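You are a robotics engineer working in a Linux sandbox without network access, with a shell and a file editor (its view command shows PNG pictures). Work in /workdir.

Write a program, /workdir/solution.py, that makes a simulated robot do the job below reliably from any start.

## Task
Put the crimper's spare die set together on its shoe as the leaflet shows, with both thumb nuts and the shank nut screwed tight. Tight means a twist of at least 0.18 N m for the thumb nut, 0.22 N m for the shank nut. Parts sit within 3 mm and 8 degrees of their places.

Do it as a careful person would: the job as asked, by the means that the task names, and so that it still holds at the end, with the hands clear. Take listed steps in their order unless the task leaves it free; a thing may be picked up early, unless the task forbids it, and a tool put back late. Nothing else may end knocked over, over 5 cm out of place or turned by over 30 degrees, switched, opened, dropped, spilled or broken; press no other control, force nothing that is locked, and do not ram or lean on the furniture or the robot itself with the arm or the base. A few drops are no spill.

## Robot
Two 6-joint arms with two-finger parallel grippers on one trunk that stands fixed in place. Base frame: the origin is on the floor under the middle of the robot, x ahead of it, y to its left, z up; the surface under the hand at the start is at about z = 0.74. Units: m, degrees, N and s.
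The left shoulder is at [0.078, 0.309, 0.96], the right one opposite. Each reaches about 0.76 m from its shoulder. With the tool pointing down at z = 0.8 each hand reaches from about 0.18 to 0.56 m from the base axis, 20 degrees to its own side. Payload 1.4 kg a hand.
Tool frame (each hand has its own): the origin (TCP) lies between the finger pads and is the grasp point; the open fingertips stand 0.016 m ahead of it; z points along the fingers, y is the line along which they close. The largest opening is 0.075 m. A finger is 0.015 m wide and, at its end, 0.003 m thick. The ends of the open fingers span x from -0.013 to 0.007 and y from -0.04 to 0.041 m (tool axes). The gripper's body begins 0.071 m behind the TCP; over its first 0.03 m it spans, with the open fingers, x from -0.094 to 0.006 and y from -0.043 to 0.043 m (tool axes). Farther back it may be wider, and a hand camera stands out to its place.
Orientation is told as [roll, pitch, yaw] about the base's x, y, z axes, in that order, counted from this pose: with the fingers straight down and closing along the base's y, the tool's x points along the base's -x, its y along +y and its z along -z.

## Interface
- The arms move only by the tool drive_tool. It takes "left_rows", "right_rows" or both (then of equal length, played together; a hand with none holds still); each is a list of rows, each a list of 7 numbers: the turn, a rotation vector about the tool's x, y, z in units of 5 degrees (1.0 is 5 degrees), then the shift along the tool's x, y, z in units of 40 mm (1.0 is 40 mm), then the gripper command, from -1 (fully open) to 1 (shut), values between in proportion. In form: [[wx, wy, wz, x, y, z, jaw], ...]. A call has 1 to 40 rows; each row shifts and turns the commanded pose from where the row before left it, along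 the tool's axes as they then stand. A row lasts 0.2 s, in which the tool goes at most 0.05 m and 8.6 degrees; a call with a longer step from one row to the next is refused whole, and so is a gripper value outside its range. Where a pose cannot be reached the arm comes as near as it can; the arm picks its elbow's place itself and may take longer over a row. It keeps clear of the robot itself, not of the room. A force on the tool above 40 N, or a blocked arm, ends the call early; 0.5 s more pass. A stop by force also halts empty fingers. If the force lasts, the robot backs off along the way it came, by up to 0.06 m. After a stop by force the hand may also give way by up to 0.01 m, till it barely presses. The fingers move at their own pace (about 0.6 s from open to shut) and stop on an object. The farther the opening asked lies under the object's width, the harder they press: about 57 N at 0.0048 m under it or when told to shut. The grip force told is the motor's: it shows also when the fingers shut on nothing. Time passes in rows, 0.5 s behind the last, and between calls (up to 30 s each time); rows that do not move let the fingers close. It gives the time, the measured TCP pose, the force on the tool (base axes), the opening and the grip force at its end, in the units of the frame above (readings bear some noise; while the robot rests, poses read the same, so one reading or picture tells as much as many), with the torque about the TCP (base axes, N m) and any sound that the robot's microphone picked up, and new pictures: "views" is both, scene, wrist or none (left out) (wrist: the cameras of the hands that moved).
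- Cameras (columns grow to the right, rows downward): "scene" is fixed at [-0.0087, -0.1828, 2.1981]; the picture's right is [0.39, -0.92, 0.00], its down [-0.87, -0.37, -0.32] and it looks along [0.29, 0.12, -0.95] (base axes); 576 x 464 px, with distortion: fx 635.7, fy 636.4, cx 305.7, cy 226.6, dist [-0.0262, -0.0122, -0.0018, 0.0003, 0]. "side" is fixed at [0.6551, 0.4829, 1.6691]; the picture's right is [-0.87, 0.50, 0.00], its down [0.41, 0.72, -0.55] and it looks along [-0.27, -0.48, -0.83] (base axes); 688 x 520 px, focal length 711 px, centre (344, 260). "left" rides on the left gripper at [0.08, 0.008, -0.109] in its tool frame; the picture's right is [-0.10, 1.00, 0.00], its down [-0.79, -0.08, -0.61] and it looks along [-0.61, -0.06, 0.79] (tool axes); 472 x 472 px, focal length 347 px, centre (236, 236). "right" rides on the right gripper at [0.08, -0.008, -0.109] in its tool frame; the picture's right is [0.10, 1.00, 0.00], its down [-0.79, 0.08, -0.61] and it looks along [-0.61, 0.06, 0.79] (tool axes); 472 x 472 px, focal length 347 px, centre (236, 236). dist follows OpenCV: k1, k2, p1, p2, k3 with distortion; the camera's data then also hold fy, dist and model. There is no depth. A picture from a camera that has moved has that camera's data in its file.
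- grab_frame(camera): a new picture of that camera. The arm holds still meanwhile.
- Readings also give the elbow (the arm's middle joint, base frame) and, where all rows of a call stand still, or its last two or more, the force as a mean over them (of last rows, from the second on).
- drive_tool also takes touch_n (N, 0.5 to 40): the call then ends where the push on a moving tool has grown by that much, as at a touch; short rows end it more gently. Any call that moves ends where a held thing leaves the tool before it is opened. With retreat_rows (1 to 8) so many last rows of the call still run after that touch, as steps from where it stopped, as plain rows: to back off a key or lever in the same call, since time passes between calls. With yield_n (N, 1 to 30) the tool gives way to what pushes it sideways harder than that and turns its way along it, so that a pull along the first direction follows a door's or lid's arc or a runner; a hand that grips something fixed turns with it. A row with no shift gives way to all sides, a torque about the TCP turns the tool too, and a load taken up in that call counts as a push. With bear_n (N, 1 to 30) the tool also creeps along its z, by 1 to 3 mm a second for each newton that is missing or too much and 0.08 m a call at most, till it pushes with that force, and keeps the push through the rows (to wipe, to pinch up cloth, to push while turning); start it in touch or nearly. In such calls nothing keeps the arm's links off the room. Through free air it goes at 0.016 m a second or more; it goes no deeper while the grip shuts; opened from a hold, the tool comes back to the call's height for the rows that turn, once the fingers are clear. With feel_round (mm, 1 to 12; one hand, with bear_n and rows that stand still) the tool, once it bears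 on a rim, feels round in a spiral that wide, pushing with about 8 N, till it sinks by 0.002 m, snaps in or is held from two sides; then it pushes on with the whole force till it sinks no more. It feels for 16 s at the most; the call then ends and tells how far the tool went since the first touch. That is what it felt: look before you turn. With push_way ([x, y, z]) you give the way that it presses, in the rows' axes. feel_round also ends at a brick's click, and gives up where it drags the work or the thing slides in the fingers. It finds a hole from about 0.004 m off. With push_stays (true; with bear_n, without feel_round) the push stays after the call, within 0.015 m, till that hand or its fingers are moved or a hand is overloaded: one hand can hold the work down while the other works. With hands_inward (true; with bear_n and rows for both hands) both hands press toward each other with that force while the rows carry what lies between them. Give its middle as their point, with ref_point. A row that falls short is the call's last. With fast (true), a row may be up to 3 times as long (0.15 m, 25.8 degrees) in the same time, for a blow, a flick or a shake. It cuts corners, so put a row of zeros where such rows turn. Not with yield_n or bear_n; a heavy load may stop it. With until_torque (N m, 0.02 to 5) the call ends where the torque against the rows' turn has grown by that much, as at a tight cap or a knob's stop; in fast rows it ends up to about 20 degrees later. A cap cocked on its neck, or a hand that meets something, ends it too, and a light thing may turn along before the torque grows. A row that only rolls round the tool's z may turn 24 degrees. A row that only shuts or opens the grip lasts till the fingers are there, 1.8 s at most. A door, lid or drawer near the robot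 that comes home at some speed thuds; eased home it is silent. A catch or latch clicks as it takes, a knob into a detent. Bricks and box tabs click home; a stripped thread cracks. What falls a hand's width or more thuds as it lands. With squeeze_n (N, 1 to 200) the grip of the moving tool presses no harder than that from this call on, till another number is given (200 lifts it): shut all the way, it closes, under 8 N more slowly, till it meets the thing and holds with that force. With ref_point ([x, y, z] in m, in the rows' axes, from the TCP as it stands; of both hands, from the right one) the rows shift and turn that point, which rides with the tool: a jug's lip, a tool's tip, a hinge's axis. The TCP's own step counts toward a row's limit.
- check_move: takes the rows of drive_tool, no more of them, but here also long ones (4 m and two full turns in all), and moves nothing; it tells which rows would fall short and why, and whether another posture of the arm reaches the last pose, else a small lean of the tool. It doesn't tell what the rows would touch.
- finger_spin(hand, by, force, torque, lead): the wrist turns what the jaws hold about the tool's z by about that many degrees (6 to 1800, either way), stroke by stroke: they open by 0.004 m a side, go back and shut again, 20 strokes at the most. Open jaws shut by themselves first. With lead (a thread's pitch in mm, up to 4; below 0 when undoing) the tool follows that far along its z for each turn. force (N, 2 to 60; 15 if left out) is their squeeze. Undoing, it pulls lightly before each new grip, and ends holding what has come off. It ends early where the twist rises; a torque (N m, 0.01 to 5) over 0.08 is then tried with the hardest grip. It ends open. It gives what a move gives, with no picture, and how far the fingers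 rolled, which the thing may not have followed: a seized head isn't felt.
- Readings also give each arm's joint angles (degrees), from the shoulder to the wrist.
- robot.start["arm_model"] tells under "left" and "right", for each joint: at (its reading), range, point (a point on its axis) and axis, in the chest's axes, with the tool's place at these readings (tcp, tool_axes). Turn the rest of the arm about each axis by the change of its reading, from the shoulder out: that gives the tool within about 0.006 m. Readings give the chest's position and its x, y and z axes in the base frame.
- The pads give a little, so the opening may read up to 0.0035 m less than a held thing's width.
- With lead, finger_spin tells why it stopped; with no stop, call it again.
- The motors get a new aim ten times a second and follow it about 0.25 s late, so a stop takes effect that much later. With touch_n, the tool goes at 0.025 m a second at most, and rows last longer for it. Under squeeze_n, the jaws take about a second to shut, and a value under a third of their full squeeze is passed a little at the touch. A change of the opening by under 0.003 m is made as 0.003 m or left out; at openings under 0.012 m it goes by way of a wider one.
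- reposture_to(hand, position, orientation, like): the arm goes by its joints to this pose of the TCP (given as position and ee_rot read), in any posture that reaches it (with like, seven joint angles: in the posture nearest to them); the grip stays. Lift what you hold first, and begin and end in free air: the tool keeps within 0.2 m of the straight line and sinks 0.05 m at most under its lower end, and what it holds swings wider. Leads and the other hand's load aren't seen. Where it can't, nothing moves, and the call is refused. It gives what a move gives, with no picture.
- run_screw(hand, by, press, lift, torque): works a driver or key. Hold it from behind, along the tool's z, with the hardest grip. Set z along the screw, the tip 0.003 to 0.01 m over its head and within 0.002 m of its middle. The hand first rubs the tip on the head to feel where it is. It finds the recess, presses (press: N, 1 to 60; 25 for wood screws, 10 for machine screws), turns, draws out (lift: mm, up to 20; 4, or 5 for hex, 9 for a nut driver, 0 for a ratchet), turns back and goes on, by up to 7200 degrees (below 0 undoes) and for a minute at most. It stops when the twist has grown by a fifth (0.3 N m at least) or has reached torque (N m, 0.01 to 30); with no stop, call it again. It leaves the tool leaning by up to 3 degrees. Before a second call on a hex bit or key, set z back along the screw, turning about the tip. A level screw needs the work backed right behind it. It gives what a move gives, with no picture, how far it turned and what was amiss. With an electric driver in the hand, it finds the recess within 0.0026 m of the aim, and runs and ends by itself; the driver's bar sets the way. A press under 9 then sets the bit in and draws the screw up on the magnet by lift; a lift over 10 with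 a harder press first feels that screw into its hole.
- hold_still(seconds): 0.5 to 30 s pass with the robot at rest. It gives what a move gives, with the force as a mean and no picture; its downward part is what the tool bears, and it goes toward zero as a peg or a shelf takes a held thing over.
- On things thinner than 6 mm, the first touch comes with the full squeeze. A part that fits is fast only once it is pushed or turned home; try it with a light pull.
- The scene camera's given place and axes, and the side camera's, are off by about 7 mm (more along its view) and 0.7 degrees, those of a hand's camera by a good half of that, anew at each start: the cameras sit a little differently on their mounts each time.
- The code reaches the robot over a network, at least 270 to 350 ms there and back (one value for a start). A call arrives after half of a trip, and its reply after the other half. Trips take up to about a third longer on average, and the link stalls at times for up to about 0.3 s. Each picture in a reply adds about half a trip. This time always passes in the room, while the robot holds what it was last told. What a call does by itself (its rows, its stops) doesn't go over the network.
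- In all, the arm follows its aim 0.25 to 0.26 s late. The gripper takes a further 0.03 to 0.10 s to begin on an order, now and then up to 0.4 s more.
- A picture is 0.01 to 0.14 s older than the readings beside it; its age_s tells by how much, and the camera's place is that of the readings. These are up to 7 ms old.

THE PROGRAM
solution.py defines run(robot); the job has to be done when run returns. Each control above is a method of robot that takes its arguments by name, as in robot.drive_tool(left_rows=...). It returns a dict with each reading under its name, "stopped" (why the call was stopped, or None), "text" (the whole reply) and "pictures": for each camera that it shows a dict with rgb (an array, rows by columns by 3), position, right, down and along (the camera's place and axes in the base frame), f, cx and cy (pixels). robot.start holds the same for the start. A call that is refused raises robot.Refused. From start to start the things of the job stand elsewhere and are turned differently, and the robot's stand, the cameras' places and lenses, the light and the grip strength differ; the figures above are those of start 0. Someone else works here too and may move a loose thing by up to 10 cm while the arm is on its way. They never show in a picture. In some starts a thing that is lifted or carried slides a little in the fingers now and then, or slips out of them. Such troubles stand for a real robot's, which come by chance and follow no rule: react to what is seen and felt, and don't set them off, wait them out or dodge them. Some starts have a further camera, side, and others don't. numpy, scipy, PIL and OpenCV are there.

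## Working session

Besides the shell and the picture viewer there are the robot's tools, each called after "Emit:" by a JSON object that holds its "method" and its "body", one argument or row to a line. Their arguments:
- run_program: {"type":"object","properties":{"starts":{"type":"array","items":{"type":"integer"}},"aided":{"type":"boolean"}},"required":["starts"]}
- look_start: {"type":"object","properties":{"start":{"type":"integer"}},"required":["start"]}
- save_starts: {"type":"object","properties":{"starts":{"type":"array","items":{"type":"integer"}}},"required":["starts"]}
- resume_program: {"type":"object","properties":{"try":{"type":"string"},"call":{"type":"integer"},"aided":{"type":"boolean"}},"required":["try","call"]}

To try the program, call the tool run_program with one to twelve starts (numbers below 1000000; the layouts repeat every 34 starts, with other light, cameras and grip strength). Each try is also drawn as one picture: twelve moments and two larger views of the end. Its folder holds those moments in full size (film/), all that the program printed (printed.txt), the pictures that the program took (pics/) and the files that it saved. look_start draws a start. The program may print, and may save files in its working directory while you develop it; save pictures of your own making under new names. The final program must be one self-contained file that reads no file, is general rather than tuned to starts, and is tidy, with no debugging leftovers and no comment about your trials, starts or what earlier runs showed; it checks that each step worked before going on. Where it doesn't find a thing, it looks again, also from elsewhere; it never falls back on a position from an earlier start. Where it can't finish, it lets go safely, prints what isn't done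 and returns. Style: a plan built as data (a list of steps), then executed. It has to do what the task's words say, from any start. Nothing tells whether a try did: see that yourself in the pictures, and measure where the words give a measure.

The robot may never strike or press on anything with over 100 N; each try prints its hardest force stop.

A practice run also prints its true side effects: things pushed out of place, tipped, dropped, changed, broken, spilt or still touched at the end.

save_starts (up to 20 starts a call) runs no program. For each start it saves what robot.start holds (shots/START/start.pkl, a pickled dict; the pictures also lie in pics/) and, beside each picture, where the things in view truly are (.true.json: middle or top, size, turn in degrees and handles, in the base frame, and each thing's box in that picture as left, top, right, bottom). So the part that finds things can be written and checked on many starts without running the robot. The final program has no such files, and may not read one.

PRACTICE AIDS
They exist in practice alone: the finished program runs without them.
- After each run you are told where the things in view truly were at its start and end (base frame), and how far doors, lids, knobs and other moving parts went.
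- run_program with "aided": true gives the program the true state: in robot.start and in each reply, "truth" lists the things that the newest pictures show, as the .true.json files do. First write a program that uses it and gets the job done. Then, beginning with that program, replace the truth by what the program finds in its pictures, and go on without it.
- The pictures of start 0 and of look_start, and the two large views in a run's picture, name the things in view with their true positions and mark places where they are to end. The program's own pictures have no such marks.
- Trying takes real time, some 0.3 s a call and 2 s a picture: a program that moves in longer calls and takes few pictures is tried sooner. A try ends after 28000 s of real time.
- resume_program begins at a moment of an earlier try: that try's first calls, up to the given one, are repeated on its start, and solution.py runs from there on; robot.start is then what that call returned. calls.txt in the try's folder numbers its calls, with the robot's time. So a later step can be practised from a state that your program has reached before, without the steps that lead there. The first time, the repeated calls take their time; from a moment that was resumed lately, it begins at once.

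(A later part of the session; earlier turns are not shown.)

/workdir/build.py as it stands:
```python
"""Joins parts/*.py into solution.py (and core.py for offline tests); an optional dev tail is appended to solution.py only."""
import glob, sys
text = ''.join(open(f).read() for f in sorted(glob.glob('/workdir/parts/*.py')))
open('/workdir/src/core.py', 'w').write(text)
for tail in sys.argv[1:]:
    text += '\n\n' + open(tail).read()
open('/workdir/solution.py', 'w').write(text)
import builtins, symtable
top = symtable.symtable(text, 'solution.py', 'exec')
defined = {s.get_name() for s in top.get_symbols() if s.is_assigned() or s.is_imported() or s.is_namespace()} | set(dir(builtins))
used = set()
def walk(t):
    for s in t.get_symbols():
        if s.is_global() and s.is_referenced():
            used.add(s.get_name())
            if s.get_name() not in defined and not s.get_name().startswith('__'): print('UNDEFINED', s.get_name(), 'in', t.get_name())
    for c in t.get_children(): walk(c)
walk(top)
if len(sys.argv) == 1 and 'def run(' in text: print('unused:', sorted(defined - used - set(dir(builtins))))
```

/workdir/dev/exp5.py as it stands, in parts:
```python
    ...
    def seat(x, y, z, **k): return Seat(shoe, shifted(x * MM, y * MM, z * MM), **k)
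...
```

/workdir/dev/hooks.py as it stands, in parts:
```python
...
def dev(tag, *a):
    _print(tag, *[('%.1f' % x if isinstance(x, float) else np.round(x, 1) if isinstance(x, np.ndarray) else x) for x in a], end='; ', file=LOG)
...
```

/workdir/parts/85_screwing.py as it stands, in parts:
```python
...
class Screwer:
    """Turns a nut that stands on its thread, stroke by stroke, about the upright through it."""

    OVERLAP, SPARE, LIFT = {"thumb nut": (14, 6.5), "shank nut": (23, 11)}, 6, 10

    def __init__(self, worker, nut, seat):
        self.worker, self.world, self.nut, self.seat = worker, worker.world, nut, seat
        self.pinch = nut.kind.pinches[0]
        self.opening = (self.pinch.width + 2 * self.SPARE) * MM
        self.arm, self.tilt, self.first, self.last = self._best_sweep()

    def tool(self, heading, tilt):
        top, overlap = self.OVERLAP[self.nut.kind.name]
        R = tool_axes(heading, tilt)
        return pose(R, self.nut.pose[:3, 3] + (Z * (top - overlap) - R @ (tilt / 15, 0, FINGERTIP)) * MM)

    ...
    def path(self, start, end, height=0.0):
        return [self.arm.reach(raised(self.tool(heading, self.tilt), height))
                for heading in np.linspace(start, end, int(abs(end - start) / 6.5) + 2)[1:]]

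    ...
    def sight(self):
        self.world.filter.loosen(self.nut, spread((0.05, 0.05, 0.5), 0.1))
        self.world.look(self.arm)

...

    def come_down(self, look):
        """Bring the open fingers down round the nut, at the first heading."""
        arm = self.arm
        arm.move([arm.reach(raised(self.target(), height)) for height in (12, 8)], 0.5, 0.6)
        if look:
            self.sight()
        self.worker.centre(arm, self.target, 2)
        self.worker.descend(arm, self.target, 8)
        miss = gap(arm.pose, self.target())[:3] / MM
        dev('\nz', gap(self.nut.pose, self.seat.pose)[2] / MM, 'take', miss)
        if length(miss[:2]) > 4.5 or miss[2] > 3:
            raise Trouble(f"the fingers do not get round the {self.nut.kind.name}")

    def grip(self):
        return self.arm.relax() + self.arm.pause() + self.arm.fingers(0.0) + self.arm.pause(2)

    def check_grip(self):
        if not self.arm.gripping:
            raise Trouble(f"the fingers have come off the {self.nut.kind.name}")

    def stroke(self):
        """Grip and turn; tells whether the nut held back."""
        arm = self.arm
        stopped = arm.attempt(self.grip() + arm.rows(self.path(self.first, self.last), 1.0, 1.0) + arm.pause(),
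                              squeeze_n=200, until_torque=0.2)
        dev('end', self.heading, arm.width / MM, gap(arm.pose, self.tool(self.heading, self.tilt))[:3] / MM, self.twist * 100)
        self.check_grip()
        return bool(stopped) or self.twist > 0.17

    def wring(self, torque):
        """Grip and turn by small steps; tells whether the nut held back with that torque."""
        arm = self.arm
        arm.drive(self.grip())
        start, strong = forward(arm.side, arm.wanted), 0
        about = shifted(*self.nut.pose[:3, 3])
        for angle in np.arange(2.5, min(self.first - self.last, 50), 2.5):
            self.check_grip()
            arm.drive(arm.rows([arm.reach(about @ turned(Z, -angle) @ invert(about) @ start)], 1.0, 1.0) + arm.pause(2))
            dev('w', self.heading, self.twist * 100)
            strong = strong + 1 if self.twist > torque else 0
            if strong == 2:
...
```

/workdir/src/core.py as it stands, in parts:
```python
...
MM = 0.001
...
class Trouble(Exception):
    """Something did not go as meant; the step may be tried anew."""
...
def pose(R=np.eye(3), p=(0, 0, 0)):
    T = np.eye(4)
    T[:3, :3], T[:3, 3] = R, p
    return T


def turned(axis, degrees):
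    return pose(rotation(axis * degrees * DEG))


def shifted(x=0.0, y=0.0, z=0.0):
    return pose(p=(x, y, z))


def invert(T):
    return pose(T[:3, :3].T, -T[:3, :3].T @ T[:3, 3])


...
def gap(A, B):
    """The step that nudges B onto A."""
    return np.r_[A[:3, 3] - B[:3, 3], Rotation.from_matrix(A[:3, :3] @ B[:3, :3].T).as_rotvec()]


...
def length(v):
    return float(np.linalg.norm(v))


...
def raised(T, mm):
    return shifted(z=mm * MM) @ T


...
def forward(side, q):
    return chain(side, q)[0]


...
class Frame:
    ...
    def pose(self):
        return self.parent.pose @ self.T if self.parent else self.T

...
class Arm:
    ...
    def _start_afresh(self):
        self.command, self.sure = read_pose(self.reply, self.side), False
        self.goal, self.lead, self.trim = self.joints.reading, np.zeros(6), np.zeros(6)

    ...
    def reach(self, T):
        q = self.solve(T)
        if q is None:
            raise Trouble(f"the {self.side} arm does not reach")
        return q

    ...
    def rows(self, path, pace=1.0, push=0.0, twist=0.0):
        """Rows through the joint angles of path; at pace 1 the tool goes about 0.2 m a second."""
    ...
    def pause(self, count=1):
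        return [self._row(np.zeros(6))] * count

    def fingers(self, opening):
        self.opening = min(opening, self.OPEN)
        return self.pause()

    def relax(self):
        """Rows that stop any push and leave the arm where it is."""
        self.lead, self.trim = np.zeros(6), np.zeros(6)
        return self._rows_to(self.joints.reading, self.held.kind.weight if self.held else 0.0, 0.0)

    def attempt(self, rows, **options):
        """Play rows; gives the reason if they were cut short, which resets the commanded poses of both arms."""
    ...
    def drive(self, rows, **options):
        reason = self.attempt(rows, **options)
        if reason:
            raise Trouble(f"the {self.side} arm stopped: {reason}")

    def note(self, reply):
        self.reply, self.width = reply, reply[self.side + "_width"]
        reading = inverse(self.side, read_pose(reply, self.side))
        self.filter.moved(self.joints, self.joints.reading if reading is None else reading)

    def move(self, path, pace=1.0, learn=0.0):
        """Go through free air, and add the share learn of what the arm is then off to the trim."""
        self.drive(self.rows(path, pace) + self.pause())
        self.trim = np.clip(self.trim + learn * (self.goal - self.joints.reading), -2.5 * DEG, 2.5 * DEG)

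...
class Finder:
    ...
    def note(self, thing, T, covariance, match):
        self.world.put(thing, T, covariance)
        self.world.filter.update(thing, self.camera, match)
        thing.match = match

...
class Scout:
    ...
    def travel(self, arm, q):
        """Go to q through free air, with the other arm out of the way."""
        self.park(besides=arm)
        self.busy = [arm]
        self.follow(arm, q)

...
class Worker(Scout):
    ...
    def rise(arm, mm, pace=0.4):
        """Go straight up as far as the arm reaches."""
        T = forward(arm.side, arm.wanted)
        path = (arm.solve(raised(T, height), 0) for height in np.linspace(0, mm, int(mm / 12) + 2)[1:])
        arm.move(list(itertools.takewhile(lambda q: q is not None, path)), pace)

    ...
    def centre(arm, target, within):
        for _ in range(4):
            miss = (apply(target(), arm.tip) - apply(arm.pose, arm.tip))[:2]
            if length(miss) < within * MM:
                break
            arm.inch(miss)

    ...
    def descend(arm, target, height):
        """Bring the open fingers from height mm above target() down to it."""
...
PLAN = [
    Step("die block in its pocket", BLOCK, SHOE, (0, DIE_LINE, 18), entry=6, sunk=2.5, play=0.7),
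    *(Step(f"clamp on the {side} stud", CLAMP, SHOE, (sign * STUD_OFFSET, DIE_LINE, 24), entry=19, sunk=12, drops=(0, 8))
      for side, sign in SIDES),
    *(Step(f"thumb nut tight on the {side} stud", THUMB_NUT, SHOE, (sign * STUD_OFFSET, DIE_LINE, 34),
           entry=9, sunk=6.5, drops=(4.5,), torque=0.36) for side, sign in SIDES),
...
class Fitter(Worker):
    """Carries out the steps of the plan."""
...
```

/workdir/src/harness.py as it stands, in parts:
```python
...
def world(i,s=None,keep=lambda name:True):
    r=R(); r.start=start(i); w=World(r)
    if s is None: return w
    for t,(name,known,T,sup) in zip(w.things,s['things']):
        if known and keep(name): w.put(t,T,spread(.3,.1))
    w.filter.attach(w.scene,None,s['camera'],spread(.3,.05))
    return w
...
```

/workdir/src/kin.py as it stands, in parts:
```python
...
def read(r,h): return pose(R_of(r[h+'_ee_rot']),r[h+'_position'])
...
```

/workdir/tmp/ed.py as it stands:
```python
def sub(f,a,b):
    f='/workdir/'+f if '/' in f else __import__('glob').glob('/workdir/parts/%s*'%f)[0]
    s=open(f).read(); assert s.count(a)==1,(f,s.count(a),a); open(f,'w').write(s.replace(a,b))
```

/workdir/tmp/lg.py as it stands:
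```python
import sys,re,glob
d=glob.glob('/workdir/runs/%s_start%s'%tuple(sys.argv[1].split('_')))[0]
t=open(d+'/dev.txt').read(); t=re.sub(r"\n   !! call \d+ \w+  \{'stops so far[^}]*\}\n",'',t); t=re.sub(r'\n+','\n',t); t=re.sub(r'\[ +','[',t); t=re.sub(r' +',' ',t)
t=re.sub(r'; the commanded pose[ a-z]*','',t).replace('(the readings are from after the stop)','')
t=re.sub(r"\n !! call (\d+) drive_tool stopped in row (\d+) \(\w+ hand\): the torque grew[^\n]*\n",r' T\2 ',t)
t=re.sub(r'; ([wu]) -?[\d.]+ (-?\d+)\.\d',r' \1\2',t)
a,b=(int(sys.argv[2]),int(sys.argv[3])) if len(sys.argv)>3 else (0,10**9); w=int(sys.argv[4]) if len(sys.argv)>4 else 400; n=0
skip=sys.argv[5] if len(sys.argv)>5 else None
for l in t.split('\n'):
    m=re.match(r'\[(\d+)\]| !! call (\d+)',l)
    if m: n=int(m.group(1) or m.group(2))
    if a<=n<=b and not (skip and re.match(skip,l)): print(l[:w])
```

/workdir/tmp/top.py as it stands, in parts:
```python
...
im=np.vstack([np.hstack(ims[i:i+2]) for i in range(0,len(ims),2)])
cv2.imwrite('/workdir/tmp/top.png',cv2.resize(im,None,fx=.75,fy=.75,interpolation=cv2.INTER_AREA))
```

```bash
cd /workdir && cat tmp/p1_32.txt; python - <<'EOF'
import sys; sys.path.insert(0,'/workdir/tmp')
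from ed import sub
s=open('/workdir/parts/85_screwing.py').read()
i=s.index('    def come_down(')
s=s[:i]+'''    def come_down(self, look):
        """Bring the open fingers down round the nut, at the first heading."""
        arm = self.arm
        for again in range(3):
            arm.move([arm.reach(raised(self.target(), height)) for height in (12, 8)], 0.5, 0.6)
            if look or again:
                self.sight()
            self.worker.centre(arm, self.target, 2)
            self.worker.descend(arm, self.target, 8)
            miss = gap(arm.pose, self.target())[:3] / MM
            dev('\\nz', gap(self.nut.pose, self.seat.pose)[2] / MM, 'take', miss)
            if length(miss[:2]) < 3.5 and miss[2] < 3:
                return
            self.worker.rise(arm, 20)
        raise Trouble(f"the fingers do not get round the {self.nut.kind.name}")

    def grip(self):
        return self.arm.relax() + self.arm.pause() + self.arm.fingers(0.0) + self.arm.pause(2)

    def check_grip(self):
        if not self.arm.gripping:
            raise Trouble(f"the fingers have come off the {self.nut.kind.name}")

    def stroke(self, rows, start):
        """After these rows, turn from heading start to the end of the sweep; tells whether the nut held back."""
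        arm = self.arm
        stopped = arm.attempt(rows + arm.rows(self.path(start, self.last), 1.0, 1.0) + arm.pause(),
                              squeeze_n=40, until_torque=0.25)
        dev('end', self.heading, arm.width / MM, gap(arm.pose, self.tool(self.heading, self.tilt))[:3] / MM, self.twist * 100)
        self.check_grip()
        return bool(stopped) or self.twist > self.DRAG

    def wring(self, torque):
        """Grip hard and turn by small steps for as long as the nut holds back; tells whether it did with that torque."""
        arm = self.arm
        arm.drive(self.grip(), squeeze_n=200)
        start, about, twists = forward(arm.side, arm.wanted), shifted(*self.nut.pose[:3, 3]), []
        for angle in np.arange(2.5, min(self.first - self.last, 60), 2.5):
            self.check_grip()
            arm.drive(arm.rows([arm.reach(about @ turned(Z, -angle) @ invert(about) @ start)], 1.0, 1.0) + arm.pause(2))
            dev('w', self.heading, self.twist * 100)
            twists.append(self.twist)
            if len(twists) > 1 and min(twists[-2:]) > torque:
                return True
            if len(twists) > 3 and np.mean(twists[-3:]) < 0.6 * self.DRAG:
                break
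        return False

    def let_go(self):
        arm, heading = self.arm, self.heading
        return arm.relax() + arm.pause() + arm.fingers(self.opening) + arm.pause() + arm.rows(self.path(heading, heading, 14))

    def tighten(self, torque):
        arm, held_back = self.arm, False
        dev('\\nSCREW', arm.side, 'tilt', self.tilt, 'sweep', self.first, self.last)
        self.worker.travel(arm, arm.reach(raised(self.target(), 27)))
        arm.opening, arm.pinch = self.opening, self.pinch
        for count in range(int(14 * 360 / (self.first - self.last))):
            self.come_down(held_back or count % 2 == 0)
            if not held_back:
                held_back = self.stroke(self.grip(), self.first)
            elif self.wring(torque):
                arm.drive(self.let_go())
                self.worker.rise(arm, 15)
                return self.sight()
            elif self.twist < self.DRAG:
                held_back = self.stroke([], self.heading)
            arm.drive(self.let_go() + arm.rows(self.path(self.heading, self.first, 17)), squeeze_n=200)
        raise Trouble(f"the {self.nut.kind.name} does not come tight")
'''
s=s.replace('''    OVERLAP, SPARE, LIFT = {"thumb nut": (14, 6.5), "shank nut": (23, 11)}, 6, 10
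''','''    OVERLAP, SPARE, DRAG = {"thumb nut": (14, 6.5), "shank nut": (23, 11)}, 6, 0.15
''')
open('/workdir/parts/85_screwing.py','w').write(s)
EOF
cat > dev/nut.py <<'EOF'
import os
START = int(os.getcwd().split('start')[-1])
PLAN[:] = [PLAN[i] for i in ((0, 1, 3) if START == 0 else (6, 7, 8, 9, 10, 11, 12))]
def true_nut(s, tag):
    r = s.world.robot.grab_frame(camera=s.arm.side)
    ts = [t for t in r.get('truth', []) if t['name'] in (s.nut.kind.name, 'punch plate', 'die clamp', 'curling punch') and length(np.subtract(t['centre'], s.nut.middle)[:2]) < 0.03]
    dev('TRUE', tag, *['%s %s %.0f' % (t['name'][-5:], t['centre'][2], t['yaw']) for t in ts])
_stroke = Screwer.stroke
def stroke(s, rows, start):
    true_nut(s, 'before'); r = _stroke(s, rows, start); true_nut(s, 'after'); return r
Screwer.stroke = stroke
_tighten = Screwer.tighten
def probe(self):
    arm = self.arm; first = self.first; self.first = (self.first + self.last) / 2
    arm.move(self.path(self.heading, self.first, 25)); self.come_down(True); true_nut(self, 'tight')
    arm.drive(self.grip(), squeeze_n=200); start = forward(arm.side, arm.wanted); about = shifted(*self.nut.pose[:3, 3]); dev('\nUNDO', self.twist * 100)
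    for angle in np.arange(2, 45, 2):
        arm.drive(arm.rows([arm.reach(about @ turned(Z, angle) @ invert(about) @ start)], 1.0, 1.0) + arm.pause(2)); dev('u', self.heading, self.twist * 100)
        if angle % 14 == 0: true_nut(self, 'undoing')
    arm.drive(self.let_go()); self.worker.rise(arm, 15); self.first = first; true_nut(self, 'undone')
def tighten_and_probe(self, torque):
    arm = self.arm
    _tighten(self, 0.4); probe(self)
    first = self.first; self.first = (self.first + self.last) / 2
    arm.move(self.path(self.heading, self.first, 25)); self.come_down(True)
    r = self.world.robot.finger_spin(hand=arm.side, by=360, force=20, torque=0.3, lead=1.0); dev('\nSPIN', r['text'][:600]); arm.note(r); arm._start_afresh(); arm.opening = self.opening
    self.worker.rise(arm, 20); self.first = first; true_nut(self, 'spun'); probe(self)
    for target in (0.65, 0.9):
        _tighten(self, target); probe(self)
    _tighten(self, 1.3); true_nut(self, 'end')
Screwer.tighten = tighten_and_probe
Fitter.TRIES = 4
EOF
python build.py dev/hooks.py dev/nut.py
```

```text
(no output)
```

Emit:
{"method": "run_program", "body": {
  "starts": [0,13],
  "aided": true
}}

```text
start 0: the program crashed; ended at 111 s after 41 calls; force stops 0; side effects: none; picture: runs/030_start0/film.png
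truly, at the start (base frame, m): die block middle [0.33, -0.025, 0.751], turned -141.0 degrees; die clamp middle [0.293, -0.155, 0.745], turned 105.0 degrees; guide pillar middle [0.374, 0.202, 0.794], turned -85.0 degrees; die spring middle [0.651, 0.165, 0.762], turned 100.0 degrees; die clamp middle [0.252, -0.231, 0.745], turned -107.0 degrees; guide pillar middle [0.381, 0.112, 0.794], turned -85.0 degrees; die spring middle [0.455, 0.068, 0.762], turned 119.0 degrees; strip stop pin middle [0.434, 0.267, 0.753], turned 73.0 degrees; punch plate middle [0.528, -0.388, 0.763], turned 100.0 degrees; curling punch middle [0.255, -0.007, 0.763], turned -169.0 degrees; thumb nut middle [0.351, -0.1, 0.747], turned -93.0 degrees; thumb nut middle [0.386, -0.542, 0.747], turned 0.0 degrees; shank nut middle [0.254, -0.439, 0.757], turned -132.0 degrees; die parts board middle [0.372, -0.345, 0.744], turned -90.0 degrees; pin holder middle [0.338, 0.154, 0.754], turned -85.0 degrees; plate rest middle [0.529, -0.329, 0.747], turned -86.0 degrees
truly, at the end (base frame, m): die block middle [0.33, -0.025, 0.751], turned -141.0 degrees; die clamp middle [0.293, -0.155, 0.745], turned 105.0 degrees; guide pillar middle [0.374, 0.202, 0.794], turned -85.0 degrees; die spring middle [0.651, 0.165, 0.762], turned 100.0 degrees; die clamp middle [0.252, -0.231, 0.745], turned -107.0 degrees; guide pillar middle [0.381, 0.112, 0.794], turned -85.0 degrees; die spring middle [0.455, 0.068, 0.762], turned 119.0 degrees; strip stop pin middle [0.434, 0.267, 0.753], turned 73.0 degrees; punch plate middle [0.528, -0.388, 0.763], turned 100.0 degrees; curling punch middle [0.255, -0.007, 0.763], turned -169.0 degrees; thumb nut middle [0.351, -0.1, 0.747], turned -93.0 degrees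; thumb nut middle [0.386, -0.542, 0.747], turned 0.0 degrees; shank nut middle [0.254, -0.439, 0.757], turned -132.0 degrees; pin holder middle [0.338, 0.154, 0.754], turned -85.0 degrees; leaflet middle [0.683, -0.08, 0.873], turned -90.0 degrees; die parts board middle [0.372, -0.345, 0.744], turned -90.0 degrees
Traceback (most recent call last):
  File "solution.py", line 2285, in run
    _run(Spy(robot)); _print('cpu %.0f' % (time.process_time() - t))
    ~~~~^^^^^^^^^^^^
  File "solution.py", line 2210, in run
    fitter.persist("making room", fitter.fetch_early)
    ~~~~~~~~~~~~~~^^^^^^^^^^^^^^^^^^^^^^^^^^^^^^^^^^^
  File "solution.py", line 2196, in persist
    if move(failures):
       ~~~~^^^^^^^^^^
  File "solution.py", line 2156, in fetch_early
    if length(part.middle - world.shoe.middle) < 0.2 and walled_in(world, part, before[part.kind]):
                                                                                ~~~~~~^^^^^^^^^^^
KeyError: Kind(name='spring', shape=<<run_path>.Shape object at 0x7f6094f02510>, colours=('yellow',), pinches=(Pinch(centre=(0, 0, 33), axis=array([0., 1., 0.]), width=26, depths=(10, 6), cost=0.0, round=True),), round=True, reversible=True, shiny=False, weight=0.4, topples=((array([0., 1., 0.]), 90),), usual=1)

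start 13: the program crashed; ended at 177 s after 46 calls; force stops 0; side effects: none; picture: runs/030_start13/film.png
truly, at the start (base frame, m): die block middle [0.292, -0.31, 0.751], turned -156.0 degrees; die clamp middle [0.397, -0.151, 0.745], turned 171.0 degrees; guide pillar middle [0.444, 0.321, 0.794], turned -58.0 degrees; die spring middle [0.581, -0.115, 0.762], turned 155.0 degrees; die clamp middle [0.29, -0.162, 0.745], turned -1.0 degrees; guide pillar middle [0.492, 0.245, 0.794], turned -58.0 degrees; die spring middle [0.588, 0.019, 0.762], turned 113.0 degrees; strip stop pin middle [0.44, 0.125, 0.753], turned -87.0 degrees; punch plate middle [0.455, -0.459, 0.756], turned -129.0 degrees; curling punch middle [0.506, 0.279, 0.763], turned 110.0 degrees; thumb nut middle [0.349, 0.106, 0.747], turned 155.0 degrees; thumb nut middle [0.292, -0.366, 0.747], turned 12.0 degrees; shank nut middle [0.363, -0.277, 0.765], turned 157.0 degrees; die parts board middle [0.429, -0.307, 0.744], turned -99.0 degrees; pin holder middle [0.434, 0.262, 0.754], turned -58.0 degrees; plate rest middle [0.567, -0.295, 0.747], turned -90.0 degrees
truly, at the end (base frame, m): die block middle [0.292, -0.31, 0.751], turned -156.0 degrees; die clamp middle [0.397, -0.151, 0.745], turned 171.0 degrees; guide pillar middle [0.444, 0.321, 0.794], turned -58.0 degrees; die spring middle [0.581, -0.115, 0.762], turned 155.0 degrees; die clamp middle [0.29, -0.162, 0.745], turned -1.0 degrees; guide pillar middle [0.492, 0.245, 0.794], turned -58.0 degrees; die spring middle [0.588, 0.019, 0.762], turned 113.0 degrees; strip stop pin middle [0.44, 0.125, 0.753], turned -87.0 degrees; punch plate middle [0.455, -0.459, 0.756], turned -129.0 degrees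; curling punch middle [0.506, 0.279, 0.763], turned 110.0 degrees; thumb nut middle [0.349, 0.106, 0.747], turned 155.0 degrees; thumb nut middle [0.292, -0.366, 0.747], turned 12.0 degrees; shank nut middle [0.363, -0.277, 0.765], turned 157.0 degrees; pin holder middle [0.434, 0.262, 0.754], turned -58.0 degrees; leaflet middle [0.737, -0.025, 0.873], turned -91.0 degrees
Traceback (most recent call last):
  File "solution.py", line 2285, in run
    _run(Spy(robot)); _print('cpu %.0f' % (time.process_time() - t))
    ~~~~^^^^^^^^^^^^
  File "solution.py", line 2210, in run
    fitter.persist("making room", fitter.fetch_early)
    ~~~~~~~~~~~~~~^^^^^^^^^^^^^^^^^^^^^^^^^^^^^^^^^^^
  File "solution.py", line 2196, in persist
    if move(failures):
       ~~~~^^^^^^^^^^
  File "solution.py", line 2156, in fetch_early
    if length(part.middle - world.shoe.middle) < 0.2 and walled_in(world, part, before[part.kind]):
                                                                                ~~~~~~^^^^^^^^^^^
KeyError: Kind(name='clamp', shape=<<run_path>.Shape object at 0x7f85b74e9c50>, colours=('grey',), pinches=(Pinch(centre=(0, 0, 7), axis=array([0., 1., 0.]), width=28, depths=(3.5, 2), cost=0, round=False), Pinch(centre=(0, 0, 7), axis=array([1., 0., 0.]), width=36, depths=(3.5, 2), cost=0, round=False), Pinch(centre=(11, 0, 7), axis=array([0., 1., 0.]), width=28, depths=(2.5,), cost=1.2, round=False), Pinch(centre=(0, 7, 7), axis=array([1., 0., 0.]), width=36, depths=(2.5,), cost=1.2, round=False)), round=False, reversible=True, shiny=False, weight=0.75, topples=((array([1., 0., 0.]), 90), (array([0., 1., 0.]), 90)), usual=1)
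```

```bash
cd /workdir && echo "Fitter.fetch_early = lambda *a: True" >> dev/nut.py && python build.py dev/hooks.py dev/nut.py; cat tmp/p1_32.txt
```

```text
32 shoe [0.427, -0.036] cpu 97
   die block: [die blo w24 r -9/1.0>T-25/0.8] [die blo w24 r 5/0.3>5/1.8]
   clamp: [punch p w40 r -0/0.8>T0/0.4] [clamp w28 r 50/4.0>50/3.5]
```

Emit:
{"method": "run_program", "body": {
  "starts": [0,13],
  "aided": true
}}

```text
start 0: the program ran to its end; ended at 4053 s after 2530 calls; force stops 0; side effects: none; picture: runs/031_start0/film.png
truly, at the start (base frame, m): die block middle [0.33, -0.025, 0.751], turned -141.0 degrees; die clamp middle [0.293, -0.155, 0.745], turned 105.0 degrees; guide pillar middle [0.374, 0.202, 0.794], turned -85.0 degrees; die spring middle [0.651, 0.165, 0.762], turned 100.0 degrees; die clamp middle [0.252, -0.231, 0.745], turned -107.0 degrees; guide pillar middle [0.381, 0.112, 0.794], turned -85.0 degrees; die spring middle [0.455, 0.068, 0.762], turned 119.0 degrees; strip stop pin middle [0.434, 0.267, 0.753], turned 73.0 degrees; punch plate middle [0.528, -0.388, 0.763], turned 100.0 degrees; curling punch middle [0.255, -0.007, 0.763], turned -169.0 degrees; thumb nut middle [0.351, -0.1, 0.747], turned -93.0 degrees; thumb nut middle [0.386, -0.542, 0.747], turned 0.0 degrees; shank nut middle [0.254, -0.439, 0.757], turned -132.0 degrees; die parts board middle [0.372, -0.345, 0.744], turned -90.0 degrees; pin holder middle [0.338, 0.154, 0.754], turned -85.0 degrees; plate rest middle [0.529, -0.329, 0.747], turned -86.0 degrees
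truly, at the end (base frame, m): die block middle [0.437, -0.08, 0.769], turned 90.0 degrees; die clamp middle [0.437, -0.049, 0.769], turned 90.0 degrees; guide pillar middle [0.374, 0.202, 0.794], turned -85.0 degrees; die spring middle [0.651, 0.165, 0.762], turned 100.0 degrees; die clamp middle [0.252, -0.231, 0.745], turned -107.0 degrees; guide pillar middle [0.381, 0.112, 0.794], turned -85.0 degrees; die spring middle [0.455, 0.068, 0.762], turned 119.0 degrees; strip stop pin middle [0.434, 0.267, 0.753], turned 73.0 degrees; punch plate middle [0.528, -0.388, 0.763], turned 100.0 degrees; curling punch middle [0.255, -0.007, 0.763], turned -169.0 degrees; thumb nut middle [0.437, -0.049, 0.781], turned -106.0 degrees; thumb nut middle [0.386, -0.542, 0.747], turned 0.0 degrees; shank nut middle [0.254, -0.439, 0.757], turned -132.0 degrees; die parts board middle [0.372, -0.345, 0.744], turned -90.0 degrees
[420] thumb nut tight on the left stud: the fingers have come off the thumb nut
[1409] thumb nut tight on the left stud: the thumb nut does not come tight
[2526] thumb nut tight on the left stud: the right arm stopped: stopped in row 2 (right hand): the held thing left the tool; the commanded pose is now the measured one
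[2526] Stopped, because the right arm stopped: stopped in row 2 (right hand): the held thing left the tool; the commanded pose is now the measured one.  Not done: thumb nut tight on the left stud.
cpu 104

start 13: the program ran to its end; ended at 2146 s after 1288 calls; force stops 0; side effects: none; picture: runs/031_start13/film.png
truly, at the start (base frame, m): die block middle [0.292, -0.31, 0.751], turned -156.0 degrees; die clamp middle [0.397, -0.151, 0.745], turned 171.0 degrees; guide pillar middle [0.444, 0.321, 0.794], turned -58.0 degrees; die spring middle [0.581, -0.115, 0.762], turned 155.0 degrees; die clamp middle [0.29, -0.162, 0.745], turned -1.0 degrees; guide pillar middle [0.492, 0.245, 0.794], turned -58.0 degrees; die spring middle [0.588, 0.019, 0.762], turned 113.0 degrees; strip stop pin middle [0.44, 0.125, 0.753], turned -87.0 degrees; punch plate middle [0.455, -0.459, 0.756], turned -129.0 degrees; curling punch middle [0.506, 0.279, 0.763], turned 110.0 degrees; thumb nut middle [0.349, 0.106, 0.747], turned 155.0 degrees; thumb nut middle [0.292, -0.366, 0.747], turned 12.0 degrees; shank nut middle [0.363, -0.277, 0.765], turned 157.0 degrees; die parts board middle [0.429, -0.307, 0.744], turned -99.0 degrees; pin holder middle [0.434, 0.262, 0.754], turned -58.0 degrees; plate rest middle [0.567, -0.295, 0.747], turned -90.0 degrees
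truly, at the end (base frame, m): die block middle [0.292, -0.31, 0.751], turned -156.0 degrees; die clamp middle [0.397, -0.151, 0.745], turned 171.0 degrees; guide pillar middle [0.486, -0.106, 0.79], turned -169.0 degrees; die spring middle [0.486, -0.106, 0.786], turned 161.0 degrees; die clamp middle [0.29, -0.162, 0.745], turned -1.0 degrees; guide pillar middle [0.487, 0.046, 0.79], turned -79.0 degrees; die spring middle [0.487, 0.046, 0.786], turned 109.0 degrees; strip stop pin middle [0.44, 0.125, 0.753], turned -87.0 degrees; punch plate middle [0.485, -0.03, 0.819], turned -90.0 degrees; thumb nut middle [0.349, 0.106, 0.747], turned 155.0 degrees; thumb nut middle [0.292, -0.366, 0.747], turned 12.0 degrees; shank nut middle [0.485, -0.03, 0.843], turned -30.0 degrees
[93] spring over the left pillar: the spring is not where it was
[462] shank nut tight on the boss: the fingers have come off the shank nut
[1257] shank nut tight on the boss: the fingers have come off the shank nut
[1284] shank nut tight on the boss: the fingers have come off the shank nut
[1284] Stopped, because the fingers have come off the shank nut.  Not done: shank nut tight on the boss.
cpu 145
```

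```bash
cd /workdir; python tmp/lg.py 031_0 90 700 420 | cut -c1-420
```

```text
[98] done: clamp on the left stud
sits 100.0 -33.8 0.1; 
[103] t=219 PICK thumb nut right direct tilt 5 cost 0.4 opening 42.6; 
[115] place direct cost 0.6 drop 4.5 width 23.7 slid [-1.2 0.1 -0.8 -0.3 0.5 0. ]; over [-1. -1.1 8.8 0.4 0.2 0. ]; in 0 5.7; in 0 5.7; in 2 6.1; in 3.5 6.0; sits 0.5 5.0 0.8; 
SCREW right tilt 10 sweep 110.0 -50.0; 
z 5.6 take [0.6 0.2 -0.1]; TRUE before clamp 0.769 90 b nut 0.787 -13; end -49.8 24.1 [-0.5 0.6 -1. ] 7.8; TRUE after clamp 0.769 90 b nut 0.787 -173; 
z 5.6 take [-1.5 0.7 0.2]; TRUE before clamp 0.769 90 b nut 0.787 -173; end -49.6 23.7 [-0.1 0.6 -1.6] 2.0; TRUE after clamp 0.769 90 b nut 0.786 26; 
z 4.7 take [-1.7 -0.6 0.3]; TRUE before clamp 0.769 90 b nut 0.786 26; end -49.7 24.1 [-0.1 0.5 -1.5] 3.9; TRUE after clamp 0.769 90 b nut 0.786 -133; 
z 4.7 take [-0.2 0.4 -0.7]; TRUE before clamp 0.769 90 b nut 0.786 -133; end -49.9 24.1 [-0.5 0.3 -1.5] 4.5; TRUE after clamp 0.769 90 b nut 0.785 66; 
z 3.8 take [-0.3 -0.3 -0.3]; TRUE before clamp 0.769 90 b nut 0.785 66; end -49.9 23.7 [-0.4 0.6 -1.4] 5.6; TRUE after clamp 0.769 90 b nut 0.785 -94; 
z 3.8 take [-0.8 0.7 0.1]; TRUE before clamp 0.769 90 b nut 0.785 -94; end -49.8 24.1 [0.1 0.3 -1.1] 1.5; TRUE after clamp 0.769 90 b nut 0.784 106; 
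z 2.9 take [-0.7 0.1 1.1]; TRUE before clamp 0.769 90 b nut 0.784 106; end -49.9 24.1 [0.4 0.3 0.6] 7.1; TRUE after clamp 0.769 90 b nut 0.784 -54; 
z 2.9 take [-0.3 -1.2 -0.5]; TRUE before clamp 0.769 90 b nut 0.784 -54; end -49.6 23.7 [-0.9 1.3 -1.4] 1.8; TRUE after clamp 0.769 90 b nut 0.783 146; 
z 2.0 take [-1.2 -1.5 -0.4]; TRUE before clamp 0.769 90 b nut 0.783 146; end -49.6 24.1 [-1.6 1.7 -0.3] 2.7; TRUE after clamp 0.769 90 b nut 0.783 -14; 
z 2.0 take [-0.2 0.6 0.8]; TRUE before clamp 0.769 90 b nut 0.783 -14; end -49.5 24.1 [0.2 0.2 -0.5] 4.5; TRUE after clamp 0.769 90 b nut 0.783 -174; 
z 1.1 take [-2.2 -1.2 -0.5]; TRUE before clamp 0.769 90 b nut 0.783 -174; end -49.7 23.7 [-0.2 0.9 -1.4] 5.3; TRUE after clamp 0.769 90 b nut 0.782 26; 
z 1.1 take [-1.6 -0.2 0.6]; TRUE before clamp 0.769 90 b nut 0.782 26; end -49.6 24.1 [-0.1 0.8 -0.2] 9.4; TRUE after clamp 0.769 90 b nut 0.782 -133; 
z 0.2 take [-0.9 -0.3 -0. ]; TRUE before clamp 0.769 90 b nut 0.782 -134; end -49.7 24.1 [0. 1.1 -0.8] -1.6; TRUE after clamp 0.769 90 b nut 0.781 67; 
z 0.2 take [-0.9 0. 0.3]; TRUE before clamp 0.769 90 b nut 0.781 67; end -48.3 24.4 [-1. 1.3 -1.5] 17.9; TRUE after clamp 0.769 90 b nut 0.781 -15; 
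z -0.4 take [-1.5 0.2 0.5] w30 w46 w44; 
z -0.1 take [-0.5 -1. 0.9]; TRUE tight clamp 0.769 90 b nut 0.781 -18; 
UNDO -3.0 u-24 u-34 u-35 u-34 u-27 u-26 u-20; TRUE undoing clamp 0.769 90 b nut 0.781 -6 u-16 u-14 u-12 u-5 u-6 u-7 u-4; TRUE undoing clamp 0.769 90 b nut 0.781 10 u-6 u-3 u-9 u-4 u-4 u-7 u-6; TRUE undoing clamp 0.769 90 b nut 0.781 24 u-8; TRUE undone clamp 0.769 90 b nut 0.781 26; 
z -0.0 take [-1.1 -0.7 -0.4]; 
 !! call 287 finger_spin the twist at the wrist rose to the torque asked for {'fingers rolled': 149.0, 'strokes': 4}
SPIN t: 651.9
left_position: [0.1057, 0.5256, 0.9972]
left_ee_rot: [-2.5, -1.2, 82.9]
left_contact_force: [0.1, 0.5, -0.4]
left_mean force: [-0.11, 0.19, -0.08]
left_wrist_torque: [0.02, 0.0, -0.01]
left_width: 0.0751
left_grip_force: 0.0
left_joint angles: [-80.7, -0.8, 0.0, 101.3, 78.1, 87.5, 2.2]
left_elbow: [0.0629, 0.316, 1.2241]
right_position: [0.4376, -0.0471, 0.7919]
right_ee_rot: [-5.4, -2.0, 115.7]
right_contact_force: [0.4, 1.2, -0.2]
right_mean force: [0.31, 0.44, 0.21]
right_wrist_torque: [-0.02, 0.02, -0.02]
right_width: 0.0381
right_grip_force: 0.1
right_joint angles: [39.0, 46.5, 0; TRUE spun clamp 0.769 90 b nut 0.781 -9; 
z -0.1 take [-0.7 -0.7 -0. ]; TRUE tight clamp 0.769 90 b nut 0.781 -9; 
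UNDO 7.9 u-16 u-13 u-16 u-16 u-17 u-16 u-12; TRUE undoing clamp 0.769 90 b nut 0.781 -1 u-4 u-0 u-5 u-5 u-3 u-0 u-0; TRUE undoing clamp 0.769 90 b nut 0.781 14 u-2 u-1 u-2 u-4 u-5 u-2 u-3; TRUE undoing clamp 0.769 90 b nut 0.781 28 u-2; TRUE undone clamp 0.769 90 b nut 0.781 30; 
SCREW right tilt 10 sweep 110.0 -50.0; 
z 0.0 take [-0.8 0.1 1. ]; TRUE before clamp 0.769 90 b nut 0.781 30; end -48.3 24.1 [-0.8 1.4 -1.4] 15.7; TRUE after clamp 0.769 90 b nut 0.781 -14; 
z -0.1 take [-1.4 -0.5 0.3] w27 w41 w38 w34 w31 w22 w24 w14 w14 w20 w39 w46 w51 w64 w54 w53 w48 w37 w12 w16 w20 w29 w35; 
z -0.1 take [-1. -0.1 -0.7] w26 w49 w53 w54 w51 w43 w44 w39 w31 w24 w20 w16 w17 w36 w43 w45 w61 w45 w53 w40 w11 w15 w21; 
z -0.2 take [-0.8 0.5 -0.5] w7 w27 w36 w45 w54 w54 w49 w46 w36 w36 w32 w22 w18 w19 w19 w36 w43 w54 w59 w56 w44 w37 w13; TRUE before clamp 0.769 90 b nut 0.781 -34; 
 !! call 420 drive_tool stopped in row 5 (right hand): the held thing left the tool{}
end 26.4 0.0 [18.6 11.1 1.5] -2.2; 
[420] thumb nut tight on the left stud: the fingers have come off the thumb nut
sits 0.2 -0.2 0.3; 
SCREW right tilt 0 sweep 110.0 -50.0; 
z -0.1 take [-0.2 0.5 0.9]; TRUE before clamp 0.769 90 b nut 0.781 -33; end -48.4 23.7 [-0.5 1.3 -1.5] 14.0; TRUE after clamp 0.769 90 b nut 0.781 -34; 
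z -0.1 take [-0.6 -0. 0.8]; TRUE before clamp 0.769 90 b nut 0.781 -34; end -48.5 23.7 [-0.1 0.5 -1.9] 18.0; TRUE after clamp 0.769 90 b nut 0.781 -34; 
z -0.3 take [1.3 1.9 -0.5] w19 w17 w20 w25 w31 w45 w53; 
z -0.0 take [0.4 0.9 0.8]; TRUE tight clamp 0.769 90 b nut 0.781 -35; 
UNDO 6.0 u-19 u-20 u-19 u-15 u-23 u-29 u-30; TRUE undoing clamp 0.769 90 b nut 0.781 -34 u-47 u-56 u-56 u-60 u-58 u-55 u-49; TRUE undoing clamp 0.769 90 b nut 0.781 -31 u-49 u-42 u-35 u-31 u-28 u-18 u-19; TRUE undoing clamp 0.769 90 b nut 0.781 -29 u-15; TRUE undone clamp 0.769 90 b nut 0.781 -28; 
z -0.1 take [-0.1 1.4 1. ]; 
 !! call 497 finger_spin the grip shut on nothing {'fingers rolled': 123.0, 'strokes': 3}
SPIN t: 1021.0
left_position: [0.1057, 0.5255, 0.9972]
left_ee_rot: [-2.5, -1.2, 82.9]
left_contact_force: [0.4, 0.1, -0.7]
left_mean force: [-0.07, -0.03, 0.08]
left_wrist_torque: [0.01, 0.01, 0.0]
left_width: 0.0751
left_grip_force: 0.0
left_joint angles: [-80.7, -0.8, 0.0, 101.3, 78.1, 87.5, 2.2]
left_elbow: [0.0629, 0.316, 1.2241]
right_position: [0.4573, -0.0308, 0.7852]
right_ee_rot: [3.2, -3.0, 48.6]
right_contact_force: [-0.7, 1.1, -0.8]
right_mean force: [-0.71, -0.16, -0.04]
right_wrist_torque: [0.01, -0.01, -0.02]
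right_width: 0.0
right_grip_force: 33.8
right_joint angles: [34.1, 67.4, 0; TRUE spun clamp 0.769 90 b nut 0.781 -28; 
z -0.4 take [0. 0.4 1. ]; TRUE tight clamp 0.769 90 b nut 0.781 -28; 
UNDO -0.0 u-20 u-37 u-39 u-33 u-22 u-21 u-22; TRUE undoing clamp 0.769 90 b nut 0.781 -17 u-15 u-16 u-28 u-29 u-21 u-17 u-15; TRUE undoing clamp 0.769 90 b nut 0.781 -3 u-7 u-8 u-4 u-2 u-1 u-1 u-1; TRUE undoing clamp 0.769 90 b nut 0.781 12 u0; TRUE undone clamp 0.769 90 b nut 0.781 14; 
SCREW right tilt 0 sweep 110.0 -50.0; 
z -0.1 take [-0.3 -1. 0.3]; TRUE before clamp 0.769 90 b nut 0.781 14; end -48.7 24.1 [-1.3 1.6 -2.2] 13.0; TRUE after clamp 0.769 90 b nut 0.781 -12; 
z -0.1 take [-2.1 -1.2 -0.3]; TRUE before clamp 0.769 90 b nut 0.781 -12;  T10 end 87.7 24.1 [-0.6 1.9 -0.8] 2.0; TRUE after clamp 0.769 90 b nut 0.781 -13; 
z -0.1 take [-0.3 0.7 -1. ] w27 w35 w35 w32 w26 w22 w11 w21 w32 w42 w53 w47 w57 w59 w59 w55 w47 w46 w39 w35 w27 w21 w19; 
z -0.0 take [-1.4 -0.6 1.1] w28 w43 w52 w56 w51 w51 w43 w40 w36 w27 w26 w18 w24 w29 w39 w54 w60 w60 w50 w46 w42 w36 w28; 
z -0.0 take [2. -1.4 -0. ] w10 w22 w36 w38 w42 w56 w57 w49 w48 w44 w33 w30 w20 w16 w29 w34 w44 w57 w59 w60 w52 w46 w39; 
z -0.1 take [2.7 2.8 0.9]; 
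z -0.2 take [1.8 2.5 0.7] w19 w21 w16 w21 w30 w43 w54 w58 w58 w50 w45 w42 w35 w27 w22 w14 w19 w31 w46 w60 w59 w57 w55; 
z -0.3 take [-0.4 1.3 1.1] w26 w28 w24 w14 w22 w31 w39 w52 w57 w56 w52 w46 w40 w36 w32 w21 w18 w21 w32 w43 w55 w61 w59; 
z -0.3 take [-1. 0.8 -0. ] w31 w39 w30 w20 w24 w16 w27 w33 w48 w52 w60 w60 w50 w47 w42 w33 w22 w19 w23 w29 w39 w53 w60; 
z -0.3 take [-1.7 -1.1 -0.6] w35 w42 w39 w32 w26 w20 w14 w22 w30 w44 w58 w61 w59 w53 w46 w42 w36 w30 w22 w21 w27 w37 w54; 
z -0.4 take [0.9 1.3 0.9] w36 w44 w47 w40 w33 w28 w20 w20 w17 w27 w44 w59 w56 w52 w54 w45 w43 w39 w32 w23 w13 w21 w33; 
z -0.5 take [-1.3 -0.4 0.2] w33 w49 w53 w46 w42 w40 w36 w30 w17 w21 w25 w36 w48 w58 w58 w54 w49 w45 w37 w33 w22 w17 w25; 
z -0.5 take [-1.1 0.1 0.5] w36 w47 w60 w54 w54 w49 w46 w42 w32 w25 w17 w18 w33 w41 w49 w58 w60 w55 w52 w44 w36 w29 w28; 
z -0.5 take [-0.4 0.6 1.2] w19 w29 w50 w56 w55 w57 w56 w49 w41 w38 w28 w19 w21 w25 w36 w50 w59 w66 w58 w52 w45 w44 w36; 
z -0.6 take [-1. 0.1 -0.8] w15 w20 w25 w39 w48 w56 w62 w53 w48 w41 w33 w27 w23 w18 w15 w30 w41 w53 w59 w57 w51 w48 w43; 
z -0.6 take [1.4 1.8 0.2] w19 w20 w12 w22 w39 w49 w57 w60 w56 w50 w46 w42 w35 w28 w18 w20 w28 w40 w51 w58 w66 w57 w50; 
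z -0.6 take [-0.3 1.2 0.4] w25 w29 w22 w16 w17 w39 w43 w51 w54 w58 w49 w49 w38 w34 w29 w24 w21 w28 w37 w47 w57 w65 w59; 
z -0.7 take [-1.3 0.2 0.9] w28 w37 w33 w24 w18 w20 w27 w44 w49 w61 w59 w56 w51 w44 w38 w32 w26 w14 w25 w36 w49 w59 w66; 
z -0.7 take [-0.5 0.4 1.2] w33 w40 w35 w33 w26 w19 w23 w27 w47 w56 w55 w60 w54 w46 w41 w32 w26 w20 w21 w24 w41 w49 w59; 
z -0.7 take [-0.3 1.3 0.4] w32 w44 w39 w32 w26 w19 w18 w25 w38 w51 w56 w65 w56 w49 w45 w37 w34 w24 w15 w21 w30 w45 w52; 
z -0.7 take [-1.4 -0.1 1. ] w31 w45 w45 w38 w31 w30 w20 w19 w26 w39 w44 w57 w62 w55 w53 w44 w40 w30 w25 w18 w24 w31 w51; 
z -0.7 take [-1.6 0.6 0.5] w32 w56 w52 w48 w41 w33 w24 w24 w21 w24 w34 w54 w61 w61 w57 w54 w47 w18 w18 w24 w32 w44 w39; 
z -0.9 take [-2. -2.1 0.2] w35 w53 w59 w51 w45 w40 w32 w23 w16 w26 w34 w42 w57 w61 w56 w54 w48 w41 w32 w24 w18 w23 w36; 
z -0.8 take [0.1 -0.3 0.7] w32 w56 w57 w48 w46 w43 w33 w25 w19 w15 w31 w37 w52 w59 w63 w56 w53 w46 w40 w30 w23 w19 w24; 
z -0.8 take [-2.7 -1.1 -1.1] w34 w51 w58 w55 w49 w47 w38 w31 w23 w15 w19 w34 w47 w59 w59 w64 w56 w49 w39 w32 w27 w20 w18; 
z -0.8 take [1.4 3.1 0.4] w30 w52 w58 w60 w57 w50 w43 w38 w28 w21 w18 w21 w33 w44 w61 w63 w58 w58 w45 w19 w18 w26 w33; 
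z -0.8 take [1.8 1. -0.7] w25 w44 w56 w64 w60 w54 w46 w37 w29 w23 w14 w20 w29 w46 w55 w61 w60 w56 w50 w41 w36 w26 w24; 
z -0.8 take [1.3 0.7 1.2] w20 w42 w53 w57 w62 w54 w54 w46 w41 w26 w22 w16 w22 w29 w46 w58 w61 w59 w54 w46 w41 w33 w28; 
z -0.8 take [-1.3 -0.1 0.4] w17 w27 w43 w54 w58 w56 w57 w49 w44 w35 w32 w22 w18 w25 w37 w57 w57 w63 w55 w51 w48 w37 w28; 
z -0.8 take [0.9 0. -0.9] w14 w23 w35 w50 w51 w59 w58 w53 w43 w38 w28 w26 w20 w23 w32 w50 w55 w66 w64 w53 w47 w41 w33; 
z -0.8 take [-1.8 0. 0.3] w11 w16 w23 w40 w50 w59 w60 w55 w48 w41 w37 w28 w16 w23 w27 w36 w53 w65 w59 w59 w52 w47 w16; 
z -0.8 take [-0.2 -1.1 -0.7] w20 w19 w22 w30 w47 w58 w59 w61 w49 w45 w40 w31 w23 w16 w20 w34 w50 w57 w64 w64 w54 w52 w40; 
```

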